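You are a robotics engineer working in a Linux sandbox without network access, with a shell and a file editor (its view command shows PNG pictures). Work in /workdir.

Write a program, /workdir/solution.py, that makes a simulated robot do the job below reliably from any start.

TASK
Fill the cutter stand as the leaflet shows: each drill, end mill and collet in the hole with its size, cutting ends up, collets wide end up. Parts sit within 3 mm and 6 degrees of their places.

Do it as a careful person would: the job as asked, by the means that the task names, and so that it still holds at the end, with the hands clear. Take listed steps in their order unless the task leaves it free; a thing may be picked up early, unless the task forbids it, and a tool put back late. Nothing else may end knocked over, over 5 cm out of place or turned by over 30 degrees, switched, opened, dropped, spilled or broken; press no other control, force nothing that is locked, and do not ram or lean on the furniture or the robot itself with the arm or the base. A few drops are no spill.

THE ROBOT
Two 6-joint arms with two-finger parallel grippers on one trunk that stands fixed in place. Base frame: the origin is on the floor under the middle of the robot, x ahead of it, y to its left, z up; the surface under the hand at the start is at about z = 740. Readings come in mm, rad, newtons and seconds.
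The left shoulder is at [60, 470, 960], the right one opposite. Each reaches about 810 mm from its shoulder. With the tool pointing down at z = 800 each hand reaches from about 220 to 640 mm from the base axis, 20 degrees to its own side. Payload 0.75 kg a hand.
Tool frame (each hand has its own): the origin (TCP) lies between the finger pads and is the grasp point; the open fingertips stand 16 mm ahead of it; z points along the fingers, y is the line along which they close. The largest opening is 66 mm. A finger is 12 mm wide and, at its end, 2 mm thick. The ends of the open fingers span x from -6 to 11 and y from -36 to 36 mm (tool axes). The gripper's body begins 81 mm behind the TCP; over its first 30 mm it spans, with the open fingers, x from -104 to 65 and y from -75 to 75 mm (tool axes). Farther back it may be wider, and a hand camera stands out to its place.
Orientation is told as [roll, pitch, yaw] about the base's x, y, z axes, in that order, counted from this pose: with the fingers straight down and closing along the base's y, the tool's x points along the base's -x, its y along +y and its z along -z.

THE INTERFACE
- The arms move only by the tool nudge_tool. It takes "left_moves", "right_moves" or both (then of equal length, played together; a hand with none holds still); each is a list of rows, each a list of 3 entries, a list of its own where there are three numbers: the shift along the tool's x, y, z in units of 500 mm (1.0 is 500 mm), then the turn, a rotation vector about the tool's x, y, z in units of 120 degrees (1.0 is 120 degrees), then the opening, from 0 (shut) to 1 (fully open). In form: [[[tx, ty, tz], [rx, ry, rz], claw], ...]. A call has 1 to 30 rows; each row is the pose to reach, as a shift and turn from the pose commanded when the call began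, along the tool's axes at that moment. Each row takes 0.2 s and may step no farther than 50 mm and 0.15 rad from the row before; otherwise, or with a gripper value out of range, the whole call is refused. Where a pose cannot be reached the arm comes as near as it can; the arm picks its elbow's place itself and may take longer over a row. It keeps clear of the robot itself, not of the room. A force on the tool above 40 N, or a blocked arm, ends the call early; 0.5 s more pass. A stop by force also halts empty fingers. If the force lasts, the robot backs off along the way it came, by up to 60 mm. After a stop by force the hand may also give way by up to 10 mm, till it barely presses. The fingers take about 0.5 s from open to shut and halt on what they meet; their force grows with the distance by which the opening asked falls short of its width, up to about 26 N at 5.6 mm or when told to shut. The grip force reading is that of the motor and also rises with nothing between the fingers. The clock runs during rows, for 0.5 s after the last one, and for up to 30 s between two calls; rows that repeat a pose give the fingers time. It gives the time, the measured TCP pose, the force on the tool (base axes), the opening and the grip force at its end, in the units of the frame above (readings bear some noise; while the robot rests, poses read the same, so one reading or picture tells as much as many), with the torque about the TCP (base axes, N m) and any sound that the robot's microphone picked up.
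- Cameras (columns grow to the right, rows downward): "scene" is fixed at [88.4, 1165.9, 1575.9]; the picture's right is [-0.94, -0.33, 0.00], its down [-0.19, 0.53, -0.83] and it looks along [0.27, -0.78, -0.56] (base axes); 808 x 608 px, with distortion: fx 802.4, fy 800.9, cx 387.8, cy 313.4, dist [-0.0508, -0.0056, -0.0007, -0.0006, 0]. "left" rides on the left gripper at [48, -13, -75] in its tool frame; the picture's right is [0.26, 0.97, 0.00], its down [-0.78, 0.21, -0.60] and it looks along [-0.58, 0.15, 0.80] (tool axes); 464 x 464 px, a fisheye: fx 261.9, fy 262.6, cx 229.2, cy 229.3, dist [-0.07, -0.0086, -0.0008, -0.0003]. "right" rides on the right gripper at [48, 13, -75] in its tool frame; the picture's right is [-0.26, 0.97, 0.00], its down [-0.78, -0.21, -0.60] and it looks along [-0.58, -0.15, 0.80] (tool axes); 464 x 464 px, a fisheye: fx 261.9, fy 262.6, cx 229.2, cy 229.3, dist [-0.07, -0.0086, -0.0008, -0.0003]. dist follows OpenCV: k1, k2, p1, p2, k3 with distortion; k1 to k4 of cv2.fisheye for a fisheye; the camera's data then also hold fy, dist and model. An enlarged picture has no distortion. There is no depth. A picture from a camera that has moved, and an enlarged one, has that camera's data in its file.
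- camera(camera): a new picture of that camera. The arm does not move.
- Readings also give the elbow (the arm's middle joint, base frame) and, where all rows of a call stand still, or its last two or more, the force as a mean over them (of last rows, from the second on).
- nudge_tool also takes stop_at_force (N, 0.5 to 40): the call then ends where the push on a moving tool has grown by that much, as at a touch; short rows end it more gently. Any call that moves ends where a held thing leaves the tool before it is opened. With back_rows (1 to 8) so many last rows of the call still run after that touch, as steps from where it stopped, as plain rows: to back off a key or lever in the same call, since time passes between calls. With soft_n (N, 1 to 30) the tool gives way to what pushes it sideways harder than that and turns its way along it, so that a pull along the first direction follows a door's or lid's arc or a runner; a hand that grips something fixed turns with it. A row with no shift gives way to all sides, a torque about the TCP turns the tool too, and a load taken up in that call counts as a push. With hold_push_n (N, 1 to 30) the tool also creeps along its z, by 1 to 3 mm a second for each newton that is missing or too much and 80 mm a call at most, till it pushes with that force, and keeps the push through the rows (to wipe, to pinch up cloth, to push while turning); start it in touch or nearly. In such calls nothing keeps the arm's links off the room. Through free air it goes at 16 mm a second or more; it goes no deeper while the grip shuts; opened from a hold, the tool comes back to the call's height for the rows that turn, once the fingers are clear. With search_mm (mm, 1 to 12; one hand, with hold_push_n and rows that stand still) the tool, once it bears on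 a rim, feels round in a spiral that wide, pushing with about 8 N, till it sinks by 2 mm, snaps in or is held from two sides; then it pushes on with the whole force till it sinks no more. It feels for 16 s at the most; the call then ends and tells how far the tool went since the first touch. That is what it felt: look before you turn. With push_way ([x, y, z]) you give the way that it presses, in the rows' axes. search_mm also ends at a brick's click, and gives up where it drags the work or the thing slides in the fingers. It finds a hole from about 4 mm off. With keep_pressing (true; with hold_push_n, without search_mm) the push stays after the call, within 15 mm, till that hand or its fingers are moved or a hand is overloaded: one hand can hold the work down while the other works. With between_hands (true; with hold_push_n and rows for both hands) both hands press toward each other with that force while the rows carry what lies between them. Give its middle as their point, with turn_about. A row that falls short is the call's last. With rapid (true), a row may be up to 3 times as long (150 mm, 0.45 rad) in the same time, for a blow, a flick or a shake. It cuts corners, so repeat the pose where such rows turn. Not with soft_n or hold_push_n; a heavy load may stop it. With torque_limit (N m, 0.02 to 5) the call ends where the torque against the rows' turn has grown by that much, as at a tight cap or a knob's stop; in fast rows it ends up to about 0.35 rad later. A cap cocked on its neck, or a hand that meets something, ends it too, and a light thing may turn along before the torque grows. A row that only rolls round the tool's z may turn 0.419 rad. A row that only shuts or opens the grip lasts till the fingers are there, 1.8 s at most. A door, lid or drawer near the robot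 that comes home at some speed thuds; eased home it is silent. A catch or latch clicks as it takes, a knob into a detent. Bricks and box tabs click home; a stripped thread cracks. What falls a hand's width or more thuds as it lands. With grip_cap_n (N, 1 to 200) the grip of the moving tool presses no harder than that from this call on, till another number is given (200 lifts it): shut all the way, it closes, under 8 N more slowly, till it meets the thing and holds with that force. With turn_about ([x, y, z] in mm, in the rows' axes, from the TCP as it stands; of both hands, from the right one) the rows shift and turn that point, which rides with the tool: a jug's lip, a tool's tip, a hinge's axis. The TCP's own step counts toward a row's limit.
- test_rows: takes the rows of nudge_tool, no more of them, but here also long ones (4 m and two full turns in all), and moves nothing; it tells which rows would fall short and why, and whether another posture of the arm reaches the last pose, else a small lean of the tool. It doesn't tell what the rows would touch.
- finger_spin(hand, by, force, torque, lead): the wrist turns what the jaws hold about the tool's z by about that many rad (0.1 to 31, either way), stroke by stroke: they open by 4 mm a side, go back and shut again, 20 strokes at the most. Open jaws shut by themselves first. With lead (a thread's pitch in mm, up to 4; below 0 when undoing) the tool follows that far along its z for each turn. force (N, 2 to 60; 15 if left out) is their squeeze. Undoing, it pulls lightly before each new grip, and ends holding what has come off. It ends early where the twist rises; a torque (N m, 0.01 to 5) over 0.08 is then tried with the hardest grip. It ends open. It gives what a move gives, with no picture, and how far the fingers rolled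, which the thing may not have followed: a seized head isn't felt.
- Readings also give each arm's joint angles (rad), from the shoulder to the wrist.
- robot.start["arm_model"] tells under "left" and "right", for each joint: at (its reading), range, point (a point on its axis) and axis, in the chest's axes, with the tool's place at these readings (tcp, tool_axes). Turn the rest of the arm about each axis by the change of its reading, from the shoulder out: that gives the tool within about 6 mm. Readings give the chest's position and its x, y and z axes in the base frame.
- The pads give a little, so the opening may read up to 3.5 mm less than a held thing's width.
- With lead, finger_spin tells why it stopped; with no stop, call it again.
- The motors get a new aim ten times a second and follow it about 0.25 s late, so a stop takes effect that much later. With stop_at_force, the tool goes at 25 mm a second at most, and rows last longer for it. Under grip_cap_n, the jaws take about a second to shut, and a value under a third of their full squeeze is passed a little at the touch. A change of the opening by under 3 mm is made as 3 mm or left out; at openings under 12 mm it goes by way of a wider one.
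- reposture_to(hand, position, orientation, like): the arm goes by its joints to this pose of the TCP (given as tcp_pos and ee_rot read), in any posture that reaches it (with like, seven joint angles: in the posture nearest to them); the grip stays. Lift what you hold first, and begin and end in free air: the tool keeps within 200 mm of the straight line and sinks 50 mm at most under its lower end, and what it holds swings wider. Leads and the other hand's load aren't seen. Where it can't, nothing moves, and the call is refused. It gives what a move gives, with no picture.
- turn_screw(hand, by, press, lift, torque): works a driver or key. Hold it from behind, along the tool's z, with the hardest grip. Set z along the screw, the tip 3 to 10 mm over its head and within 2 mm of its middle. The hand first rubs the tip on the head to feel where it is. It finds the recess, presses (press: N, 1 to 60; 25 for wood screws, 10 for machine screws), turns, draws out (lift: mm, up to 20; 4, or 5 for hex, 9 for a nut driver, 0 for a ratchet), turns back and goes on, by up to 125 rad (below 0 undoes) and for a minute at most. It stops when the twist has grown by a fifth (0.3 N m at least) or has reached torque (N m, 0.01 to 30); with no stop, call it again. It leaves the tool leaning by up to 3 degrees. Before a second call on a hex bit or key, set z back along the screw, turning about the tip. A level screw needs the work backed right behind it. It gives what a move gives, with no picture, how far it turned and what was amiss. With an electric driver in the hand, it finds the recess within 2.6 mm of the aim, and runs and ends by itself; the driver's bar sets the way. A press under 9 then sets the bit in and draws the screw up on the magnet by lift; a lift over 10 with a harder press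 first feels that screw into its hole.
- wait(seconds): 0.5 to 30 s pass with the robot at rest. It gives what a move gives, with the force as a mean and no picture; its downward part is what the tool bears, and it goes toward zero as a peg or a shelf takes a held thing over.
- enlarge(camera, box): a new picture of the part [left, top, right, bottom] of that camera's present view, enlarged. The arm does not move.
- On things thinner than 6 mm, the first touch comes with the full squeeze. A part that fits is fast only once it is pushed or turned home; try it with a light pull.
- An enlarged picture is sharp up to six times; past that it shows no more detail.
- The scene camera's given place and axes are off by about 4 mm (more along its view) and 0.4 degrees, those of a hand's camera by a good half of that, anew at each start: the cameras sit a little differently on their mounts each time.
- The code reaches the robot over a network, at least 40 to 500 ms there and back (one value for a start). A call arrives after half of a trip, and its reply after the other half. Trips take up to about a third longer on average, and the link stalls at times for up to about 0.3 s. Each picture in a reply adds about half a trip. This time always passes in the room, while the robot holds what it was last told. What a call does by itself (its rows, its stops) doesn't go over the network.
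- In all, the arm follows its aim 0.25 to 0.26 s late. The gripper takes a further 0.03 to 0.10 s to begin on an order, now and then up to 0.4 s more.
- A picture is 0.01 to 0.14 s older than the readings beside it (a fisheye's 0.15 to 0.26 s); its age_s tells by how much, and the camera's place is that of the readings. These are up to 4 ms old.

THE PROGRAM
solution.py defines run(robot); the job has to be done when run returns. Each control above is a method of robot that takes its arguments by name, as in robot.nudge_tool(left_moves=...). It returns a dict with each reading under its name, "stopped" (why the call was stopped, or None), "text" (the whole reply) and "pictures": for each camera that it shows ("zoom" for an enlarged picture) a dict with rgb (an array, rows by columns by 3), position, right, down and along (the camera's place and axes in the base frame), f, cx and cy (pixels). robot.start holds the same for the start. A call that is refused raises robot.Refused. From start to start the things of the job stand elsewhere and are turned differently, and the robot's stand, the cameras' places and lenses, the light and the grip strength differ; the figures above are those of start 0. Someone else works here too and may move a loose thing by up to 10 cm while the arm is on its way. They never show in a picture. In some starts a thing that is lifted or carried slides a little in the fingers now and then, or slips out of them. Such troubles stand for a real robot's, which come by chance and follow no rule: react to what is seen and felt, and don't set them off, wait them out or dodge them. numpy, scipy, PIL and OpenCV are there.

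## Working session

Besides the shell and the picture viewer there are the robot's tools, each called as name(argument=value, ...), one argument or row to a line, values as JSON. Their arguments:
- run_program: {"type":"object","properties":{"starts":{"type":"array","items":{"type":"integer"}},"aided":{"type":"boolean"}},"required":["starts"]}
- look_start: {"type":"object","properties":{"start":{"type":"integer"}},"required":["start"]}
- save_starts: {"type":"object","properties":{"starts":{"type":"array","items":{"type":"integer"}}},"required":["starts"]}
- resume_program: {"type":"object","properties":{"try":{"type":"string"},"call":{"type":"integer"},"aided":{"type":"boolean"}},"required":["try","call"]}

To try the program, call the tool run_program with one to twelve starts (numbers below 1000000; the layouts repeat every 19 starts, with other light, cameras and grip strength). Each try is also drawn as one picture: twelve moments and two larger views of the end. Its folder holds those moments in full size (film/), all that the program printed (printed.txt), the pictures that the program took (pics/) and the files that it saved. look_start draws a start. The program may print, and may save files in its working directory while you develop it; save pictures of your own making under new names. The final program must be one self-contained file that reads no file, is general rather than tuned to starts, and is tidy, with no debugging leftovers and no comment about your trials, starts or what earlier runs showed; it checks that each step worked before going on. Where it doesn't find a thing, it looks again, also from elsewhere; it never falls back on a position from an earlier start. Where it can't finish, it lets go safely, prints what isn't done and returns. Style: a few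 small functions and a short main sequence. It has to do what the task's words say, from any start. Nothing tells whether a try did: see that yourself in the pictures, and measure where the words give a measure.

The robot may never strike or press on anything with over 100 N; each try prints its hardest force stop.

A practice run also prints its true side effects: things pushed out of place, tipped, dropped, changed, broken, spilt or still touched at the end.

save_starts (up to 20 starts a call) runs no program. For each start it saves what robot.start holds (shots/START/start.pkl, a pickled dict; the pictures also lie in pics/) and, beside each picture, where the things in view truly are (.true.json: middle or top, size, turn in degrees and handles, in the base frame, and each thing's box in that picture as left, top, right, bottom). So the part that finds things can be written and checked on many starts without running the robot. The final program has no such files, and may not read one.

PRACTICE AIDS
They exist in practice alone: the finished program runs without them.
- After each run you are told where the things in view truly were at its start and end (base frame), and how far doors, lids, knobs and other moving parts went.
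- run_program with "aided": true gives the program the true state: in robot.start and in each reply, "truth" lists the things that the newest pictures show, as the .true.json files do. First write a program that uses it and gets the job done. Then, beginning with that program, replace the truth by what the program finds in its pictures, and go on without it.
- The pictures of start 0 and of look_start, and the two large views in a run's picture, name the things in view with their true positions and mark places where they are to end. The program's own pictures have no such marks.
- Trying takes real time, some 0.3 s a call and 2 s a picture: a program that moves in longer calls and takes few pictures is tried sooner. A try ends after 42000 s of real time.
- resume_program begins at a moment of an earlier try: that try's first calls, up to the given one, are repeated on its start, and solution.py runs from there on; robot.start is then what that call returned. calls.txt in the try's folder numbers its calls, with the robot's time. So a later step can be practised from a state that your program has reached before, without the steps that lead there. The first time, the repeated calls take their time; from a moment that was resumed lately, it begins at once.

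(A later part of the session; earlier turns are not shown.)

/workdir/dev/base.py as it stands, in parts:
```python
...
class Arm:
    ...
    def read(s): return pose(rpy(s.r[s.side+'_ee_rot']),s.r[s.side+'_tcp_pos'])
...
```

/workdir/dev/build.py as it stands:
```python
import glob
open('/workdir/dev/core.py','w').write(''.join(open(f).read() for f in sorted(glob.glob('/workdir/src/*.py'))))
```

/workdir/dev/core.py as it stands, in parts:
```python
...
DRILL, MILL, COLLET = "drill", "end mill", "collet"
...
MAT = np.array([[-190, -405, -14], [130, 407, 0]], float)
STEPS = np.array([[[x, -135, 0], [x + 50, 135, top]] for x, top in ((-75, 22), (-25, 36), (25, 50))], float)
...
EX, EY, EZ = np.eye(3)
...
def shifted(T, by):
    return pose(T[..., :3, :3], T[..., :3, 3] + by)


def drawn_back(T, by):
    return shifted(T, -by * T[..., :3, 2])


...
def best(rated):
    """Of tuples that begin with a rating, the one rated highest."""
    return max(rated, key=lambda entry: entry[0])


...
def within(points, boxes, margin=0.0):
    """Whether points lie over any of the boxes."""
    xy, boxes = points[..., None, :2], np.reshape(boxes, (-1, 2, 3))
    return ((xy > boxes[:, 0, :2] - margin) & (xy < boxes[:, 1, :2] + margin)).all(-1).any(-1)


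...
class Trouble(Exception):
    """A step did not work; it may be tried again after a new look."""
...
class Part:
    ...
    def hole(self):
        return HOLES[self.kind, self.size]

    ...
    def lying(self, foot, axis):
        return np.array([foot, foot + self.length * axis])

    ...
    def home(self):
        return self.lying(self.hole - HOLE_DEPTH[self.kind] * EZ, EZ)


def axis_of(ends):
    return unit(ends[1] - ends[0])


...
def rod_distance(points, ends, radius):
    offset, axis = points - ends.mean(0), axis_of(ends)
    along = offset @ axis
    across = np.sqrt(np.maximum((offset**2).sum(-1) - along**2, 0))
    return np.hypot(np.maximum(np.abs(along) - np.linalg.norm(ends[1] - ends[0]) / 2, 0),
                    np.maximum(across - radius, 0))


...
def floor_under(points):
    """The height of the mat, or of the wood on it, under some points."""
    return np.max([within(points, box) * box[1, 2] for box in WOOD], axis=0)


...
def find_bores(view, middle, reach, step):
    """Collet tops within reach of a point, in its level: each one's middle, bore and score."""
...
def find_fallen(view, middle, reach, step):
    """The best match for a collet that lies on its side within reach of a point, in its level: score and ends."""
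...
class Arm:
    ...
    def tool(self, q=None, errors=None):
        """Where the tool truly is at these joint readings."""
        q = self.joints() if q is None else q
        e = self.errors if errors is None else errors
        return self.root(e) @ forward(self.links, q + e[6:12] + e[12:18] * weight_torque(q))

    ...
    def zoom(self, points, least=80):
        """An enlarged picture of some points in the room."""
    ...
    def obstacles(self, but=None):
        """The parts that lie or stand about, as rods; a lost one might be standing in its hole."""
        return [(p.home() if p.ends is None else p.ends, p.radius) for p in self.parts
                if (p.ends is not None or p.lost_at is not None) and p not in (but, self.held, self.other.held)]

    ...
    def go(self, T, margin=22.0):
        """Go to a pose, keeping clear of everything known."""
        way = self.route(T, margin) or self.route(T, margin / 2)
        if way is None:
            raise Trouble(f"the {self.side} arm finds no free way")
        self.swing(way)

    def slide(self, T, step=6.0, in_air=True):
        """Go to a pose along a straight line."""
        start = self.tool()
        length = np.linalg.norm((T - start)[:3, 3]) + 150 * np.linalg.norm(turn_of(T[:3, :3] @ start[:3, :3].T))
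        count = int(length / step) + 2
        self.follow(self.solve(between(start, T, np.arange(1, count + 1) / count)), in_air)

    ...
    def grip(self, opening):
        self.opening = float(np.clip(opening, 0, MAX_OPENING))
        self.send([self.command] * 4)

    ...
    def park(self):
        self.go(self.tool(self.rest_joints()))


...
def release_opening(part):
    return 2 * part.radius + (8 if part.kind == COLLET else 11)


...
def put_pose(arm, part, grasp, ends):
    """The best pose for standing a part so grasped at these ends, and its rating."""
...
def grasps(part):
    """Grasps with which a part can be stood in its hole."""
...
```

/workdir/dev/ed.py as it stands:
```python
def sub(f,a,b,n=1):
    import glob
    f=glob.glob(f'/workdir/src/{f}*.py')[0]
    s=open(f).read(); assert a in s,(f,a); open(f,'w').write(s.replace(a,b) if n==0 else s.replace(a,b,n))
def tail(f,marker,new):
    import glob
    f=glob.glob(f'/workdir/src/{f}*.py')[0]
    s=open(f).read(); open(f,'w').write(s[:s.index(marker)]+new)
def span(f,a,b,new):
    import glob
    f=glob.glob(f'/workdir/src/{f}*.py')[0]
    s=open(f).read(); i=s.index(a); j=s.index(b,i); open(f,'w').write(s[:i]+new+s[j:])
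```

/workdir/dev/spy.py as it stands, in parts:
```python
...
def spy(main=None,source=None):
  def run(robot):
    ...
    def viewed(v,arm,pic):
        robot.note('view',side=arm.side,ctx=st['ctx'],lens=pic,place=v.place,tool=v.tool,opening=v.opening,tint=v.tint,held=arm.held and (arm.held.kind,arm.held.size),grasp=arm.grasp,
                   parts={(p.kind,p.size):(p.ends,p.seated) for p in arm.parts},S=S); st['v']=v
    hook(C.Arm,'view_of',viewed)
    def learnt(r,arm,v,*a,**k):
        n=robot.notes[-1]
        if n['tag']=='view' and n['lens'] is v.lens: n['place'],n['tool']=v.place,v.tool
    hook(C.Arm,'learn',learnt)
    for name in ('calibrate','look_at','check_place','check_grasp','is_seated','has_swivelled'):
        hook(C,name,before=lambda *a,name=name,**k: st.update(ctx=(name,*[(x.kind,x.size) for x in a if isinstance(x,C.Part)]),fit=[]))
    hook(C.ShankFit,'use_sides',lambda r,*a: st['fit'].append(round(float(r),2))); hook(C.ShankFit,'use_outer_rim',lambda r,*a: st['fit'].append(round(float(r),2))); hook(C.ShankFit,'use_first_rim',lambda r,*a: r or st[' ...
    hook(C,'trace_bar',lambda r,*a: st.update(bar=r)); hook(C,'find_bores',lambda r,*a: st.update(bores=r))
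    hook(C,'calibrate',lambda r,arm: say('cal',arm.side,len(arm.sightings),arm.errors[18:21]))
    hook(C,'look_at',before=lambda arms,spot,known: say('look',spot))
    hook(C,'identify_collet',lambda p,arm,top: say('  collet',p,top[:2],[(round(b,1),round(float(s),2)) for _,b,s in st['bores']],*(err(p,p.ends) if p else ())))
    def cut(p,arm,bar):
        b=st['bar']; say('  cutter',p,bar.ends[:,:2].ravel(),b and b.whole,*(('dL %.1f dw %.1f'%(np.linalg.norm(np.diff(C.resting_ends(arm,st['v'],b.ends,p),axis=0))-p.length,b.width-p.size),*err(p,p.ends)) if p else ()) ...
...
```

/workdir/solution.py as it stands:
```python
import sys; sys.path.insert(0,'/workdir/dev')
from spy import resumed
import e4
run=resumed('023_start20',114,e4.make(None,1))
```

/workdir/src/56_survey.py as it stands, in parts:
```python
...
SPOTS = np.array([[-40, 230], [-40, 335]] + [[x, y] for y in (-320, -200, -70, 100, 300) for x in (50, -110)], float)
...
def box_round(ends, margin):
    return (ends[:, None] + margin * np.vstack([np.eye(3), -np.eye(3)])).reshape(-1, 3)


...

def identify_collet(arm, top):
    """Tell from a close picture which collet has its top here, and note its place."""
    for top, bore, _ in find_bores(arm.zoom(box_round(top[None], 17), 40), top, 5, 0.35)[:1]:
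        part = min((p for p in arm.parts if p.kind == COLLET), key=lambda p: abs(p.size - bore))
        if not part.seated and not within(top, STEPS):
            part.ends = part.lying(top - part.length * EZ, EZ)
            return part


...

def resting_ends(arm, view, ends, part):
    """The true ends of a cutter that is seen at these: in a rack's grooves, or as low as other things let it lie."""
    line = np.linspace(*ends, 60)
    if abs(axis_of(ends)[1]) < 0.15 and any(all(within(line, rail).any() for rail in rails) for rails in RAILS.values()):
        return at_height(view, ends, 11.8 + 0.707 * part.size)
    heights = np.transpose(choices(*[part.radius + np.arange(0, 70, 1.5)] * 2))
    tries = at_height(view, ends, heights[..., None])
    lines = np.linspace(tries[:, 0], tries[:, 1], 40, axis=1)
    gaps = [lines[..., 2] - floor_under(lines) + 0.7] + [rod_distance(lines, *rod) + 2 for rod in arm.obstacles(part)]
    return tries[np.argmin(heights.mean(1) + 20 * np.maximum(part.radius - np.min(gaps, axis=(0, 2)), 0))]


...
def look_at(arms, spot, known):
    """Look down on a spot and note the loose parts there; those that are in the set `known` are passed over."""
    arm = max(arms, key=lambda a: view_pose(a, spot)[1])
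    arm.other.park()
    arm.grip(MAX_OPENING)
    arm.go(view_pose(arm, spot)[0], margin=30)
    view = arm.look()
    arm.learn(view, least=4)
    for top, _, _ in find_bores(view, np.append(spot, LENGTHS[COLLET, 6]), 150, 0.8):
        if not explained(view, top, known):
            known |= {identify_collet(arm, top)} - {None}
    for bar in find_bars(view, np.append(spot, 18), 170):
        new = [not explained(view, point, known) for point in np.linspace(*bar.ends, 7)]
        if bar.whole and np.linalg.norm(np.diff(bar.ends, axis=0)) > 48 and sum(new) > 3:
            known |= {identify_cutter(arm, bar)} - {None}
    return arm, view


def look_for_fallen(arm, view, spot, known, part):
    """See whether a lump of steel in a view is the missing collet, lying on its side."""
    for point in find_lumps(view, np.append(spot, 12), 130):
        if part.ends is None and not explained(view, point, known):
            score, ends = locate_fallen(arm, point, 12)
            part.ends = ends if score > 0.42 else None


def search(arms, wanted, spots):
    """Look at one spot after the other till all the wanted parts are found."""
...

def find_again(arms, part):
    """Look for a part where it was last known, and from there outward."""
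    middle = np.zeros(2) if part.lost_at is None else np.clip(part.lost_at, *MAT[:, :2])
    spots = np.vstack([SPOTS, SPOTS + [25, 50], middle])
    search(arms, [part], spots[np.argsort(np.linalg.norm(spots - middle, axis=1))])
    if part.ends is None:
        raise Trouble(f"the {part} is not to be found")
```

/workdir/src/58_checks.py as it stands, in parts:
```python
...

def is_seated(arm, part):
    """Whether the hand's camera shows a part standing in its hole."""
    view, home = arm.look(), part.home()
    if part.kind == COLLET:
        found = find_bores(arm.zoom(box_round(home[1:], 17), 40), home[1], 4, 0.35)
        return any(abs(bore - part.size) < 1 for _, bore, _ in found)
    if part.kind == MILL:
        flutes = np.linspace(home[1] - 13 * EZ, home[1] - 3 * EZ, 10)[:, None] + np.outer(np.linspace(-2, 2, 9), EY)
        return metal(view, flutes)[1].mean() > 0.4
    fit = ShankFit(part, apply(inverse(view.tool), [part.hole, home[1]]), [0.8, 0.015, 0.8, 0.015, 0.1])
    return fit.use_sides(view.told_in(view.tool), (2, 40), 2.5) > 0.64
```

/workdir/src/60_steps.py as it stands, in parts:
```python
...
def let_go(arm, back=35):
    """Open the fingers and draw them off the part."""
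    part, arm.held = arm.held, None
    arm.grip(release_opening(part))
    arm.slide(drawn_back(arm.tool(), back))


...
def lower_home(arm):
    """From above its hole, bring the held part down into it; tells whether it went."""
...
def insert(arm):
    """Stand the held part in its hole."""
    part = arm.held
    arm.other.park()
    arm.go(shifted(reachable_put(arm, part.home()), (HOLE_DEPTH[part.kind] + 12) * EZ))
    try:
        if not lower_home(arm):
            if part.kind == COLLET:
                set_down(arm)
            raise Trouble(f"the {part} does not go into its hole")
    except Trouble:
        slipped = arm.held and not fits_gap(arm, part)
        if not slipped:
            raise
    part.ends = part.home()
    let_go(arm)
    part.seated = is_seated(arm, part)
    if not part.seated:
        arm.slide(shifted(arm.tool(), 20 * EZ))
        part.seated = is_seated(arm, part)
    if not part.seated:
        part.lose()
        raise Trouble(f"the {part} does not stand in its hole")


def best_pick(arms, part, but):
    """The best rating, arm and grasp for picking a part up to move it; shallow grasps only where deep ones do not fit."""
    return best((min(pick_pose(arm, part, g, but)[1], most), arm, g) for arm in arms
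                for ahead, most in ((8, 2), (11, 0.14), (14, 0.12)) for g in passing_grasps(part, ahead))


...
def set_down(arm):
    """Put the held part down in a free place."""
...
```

View /workdir/v/a.png

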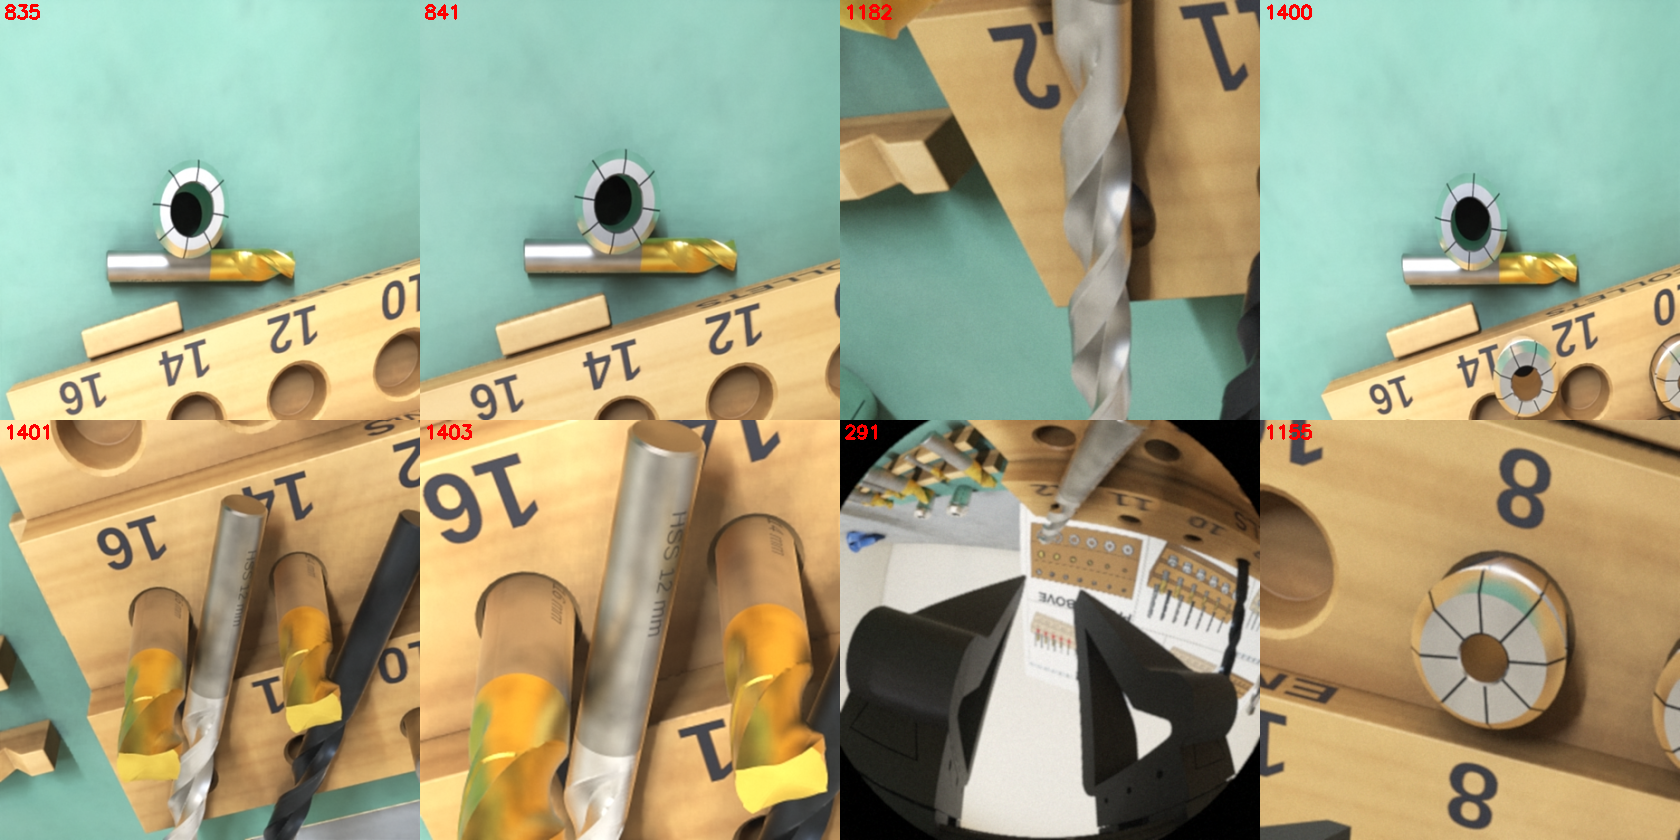

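```bash
cd /workdir; cat > dev/e_.py <<'E'
from ed import *
span('56','def identify_collet(','def resting_ends(','''def on_sight(arm, point, height):
    """Where the hand camera's line of sight through a point comes down to a height above the mat or the wood."""
    eye = (arm.tool() @ arm.eye())[:3, 3]
    sight = eye + np.linspace(0, eye[2] / (eye - point)[2], 1000)[:, None] * (point - eye)
    return sight[np.argmax(sight[:, 2] < floor_under(sight) + height)]


def identify_collet(arm, top):
    """Tell from a close picture which collet has its top here, and note its place."""
    for top, bore, _ in find_bores(arm.zoom(box_round(top[None], 17), 40), top, 5, 0.35)[:1]:
        part = min((p for p in arm.parts if p.kind == COLLET), key=lambda p: abs(p.size - bore))
        if not part.seated:
            part.ends = part.lying(top - part.length * EZ, EZ)
            return part


def locate_fallen(arm, middle, reach):
    """The score and the ends of a collet that lies on its side within reach of a point."""
    return find_fallen(arm.zoom(box_round(middle[None], 20 + reach), 40), middle, reach, 0.4)


''')
sub('56','''    gaps = [lines[..., 2] - floor_under(lines) + 0.7] + [rod_distance(lines, *rod) + 2 for rod in arm.obstacles(part)]
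''','''    gaps = [lines[..., 2] - floor_under(lines) + 0.7]
    gaps += [rod_distance(lines, ends, radius) + 2 for ends, radius in arm.obstacles(part) if axis_of(ends)[2] < 0.9]
''')
sub('56','''            known |= {identify_collet(arm, top)} - {None}''','''            raised = on_sight(arm, top, top[2])
            known |= {identify_collet(arm, raised if within(raised, STEPS, -6) else top)} - {None}''')
sub('56','''            score, ends = locate_fallen(arm, point, 12)
            part.ends = ends if score > 0.42 else None''','''            score, ends = locate_fallen(arm, on_sight(arm, point, 12), 12)
            part.ends = ends if score > 0.44 else None''')
s=open('/workdir/src/56_survey.py').read()
open('/workdir/src/56_survey.py','w').write(s[:s.index('\n\ndef find_again')])
sub('58','''def is_seated(arm, part):
    """Whether the hand's camera shows a part standing in its hole."""
''','''def shows_seated(arm, part):
    """Whether the hand's camera shows a part standing in its hole."""
''')
open('/workdir/src/58_checks.py','a').write('''

def check_seat(arm, part):
    """From beside a part's hole, and if in doubt from higher up, see whether it stands there."""
    part.seated = shows_seated(arm, part)
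    if not part.seated:
        arm.slide(shifted(arm.tool(), 20 * EZ))
        part.seated = shows_seated(arm, part)
    part.ends = part.home() if part.seated else None


def look_in_hole(arms, part):
    """See whether a lost part has ended up in its hole."""
    standing = Part(part.kind, part.size, part.home())
    _, T, arm = best((*put_pose(arm, part, g, standing.ends)[::-1], arm) for arm in arms for g in grasps(standing))
    arm.other.park()
    arm.grip(release_opening(part))
    arm.go(drawn_back(T, 45))
    check_seat(arm, part)


def find_again(arms, part):
    """Look for a part where it was last known, and from there outward."""
    middle = np.zeros(2) if part.lost_at is None else np.clip(part.lost_at, *MAT[:, :2])
    spots = np.vstack([SPOTS, SPOTS + [25, 50], middle])
    spots = spots[np.argsort(np.linalg.norm(spots - middle, axis=1))]
    if part.kind != COLLET:
        search(arms, [part], spots[:3])
    if part.ends is None and np.linalg.norm(middle - part.hole[:2]) < 30:
        look_in_hole(arms, part)
    search(arms, [part], spots)
    if part.ends is None:
        raise Trouble(f"the {part} is not to be found")
''')
span('60','''    try:
        if not lower_home(arm):''','def best_pick(','''    if not lower_home(arm):
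        if part.kind == COLLET:
            set_down(arm)
        raise Trouble(f"the {part} does not go into its hole")
    part.ends, part.lost_at = part.home(), part.hole[:2]
    let_go(arm)
    check_seat(arm, part)
    if not part.seated:
        raise Trouble(f"the {part} does not stand in its hole")


''')
E
python3 dev/e_.py && python3 dev/build.py && sed -i "s/'is_seated'/'shows_seated'/g" dev/spy.py && cp dev/sol_spy.py solution.py && python3 -c "
import sys; sys.path.insert(0,'dev'); import core"; sed -n '/^def insert/,/^def best_pick/p' src/60_steps.py
```

```text
def insert(arm):
    """Stand the held part in its hole."""
    part = arm.held
    arm.other.park()
    arm.go(shifted(reachable_put(arm, part.home()), (HOLE_DEPTH[part.kind] + 12) * EZ))
    if not lower_home(arm):
        if part.kind == COLLET:
            set_down(arm)
        raise Trouble(f"the {part} does not go into its hole")
    part.ends, part.lost_at = part.home(), part.hole[:2]
    let_go(arm)
    check_seat(arm, part)
    if not part.seated:
        raise Trouble(f"the {part} does not stand in its hole")


def best_pick(arms, part, but):
```

```bash
cd /workdir; sed -i 's/arm.go(drawn_back(T, 45))\n    check_seat/X/' src/58_checks.py; python3 - <<'E'
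import sys; sys.path.insert(0,'/workdir/dev')
from ed import *
sub('58','arm.go(drawn_back(T, 45))','arm.go(drawn_back(T, 50))')
E
python3 dev/build.py; cat solution.py
cat > dev/sum.py <<'E'
"""usage: sum.py NNN - a short account of each try of a batch"""
import sys,glob,re,numpy as np
for r in sorted(glob.glob(f'/workdir/runs/{sys.argv[1]}_*')):
    t=open(r+'/out.txt').read().split('\n')
    print(r.split('/')[-1],'retries',sum('sink False' in l or 'swivelled True' in l for l in t),'handovers',sum('hand over' in l for l in t),'set downs',sum('set down' in l for l in t))
    for l in t:
        m=re.search(r'moved \[(.*?)\]',l)
        if 'PRINT' in l or '!!' in l or 'Error' in l or ('seated' in l and 'False' in l) or 'norim' in l or (m and np.linalg.norm(np.array(m.group(1).split(),float))>5): print('   ',l[:150])
E
```

```text
import sys; sys.path.insert(0,'/workdir/dev')
from spy import spy
run=spy()
```

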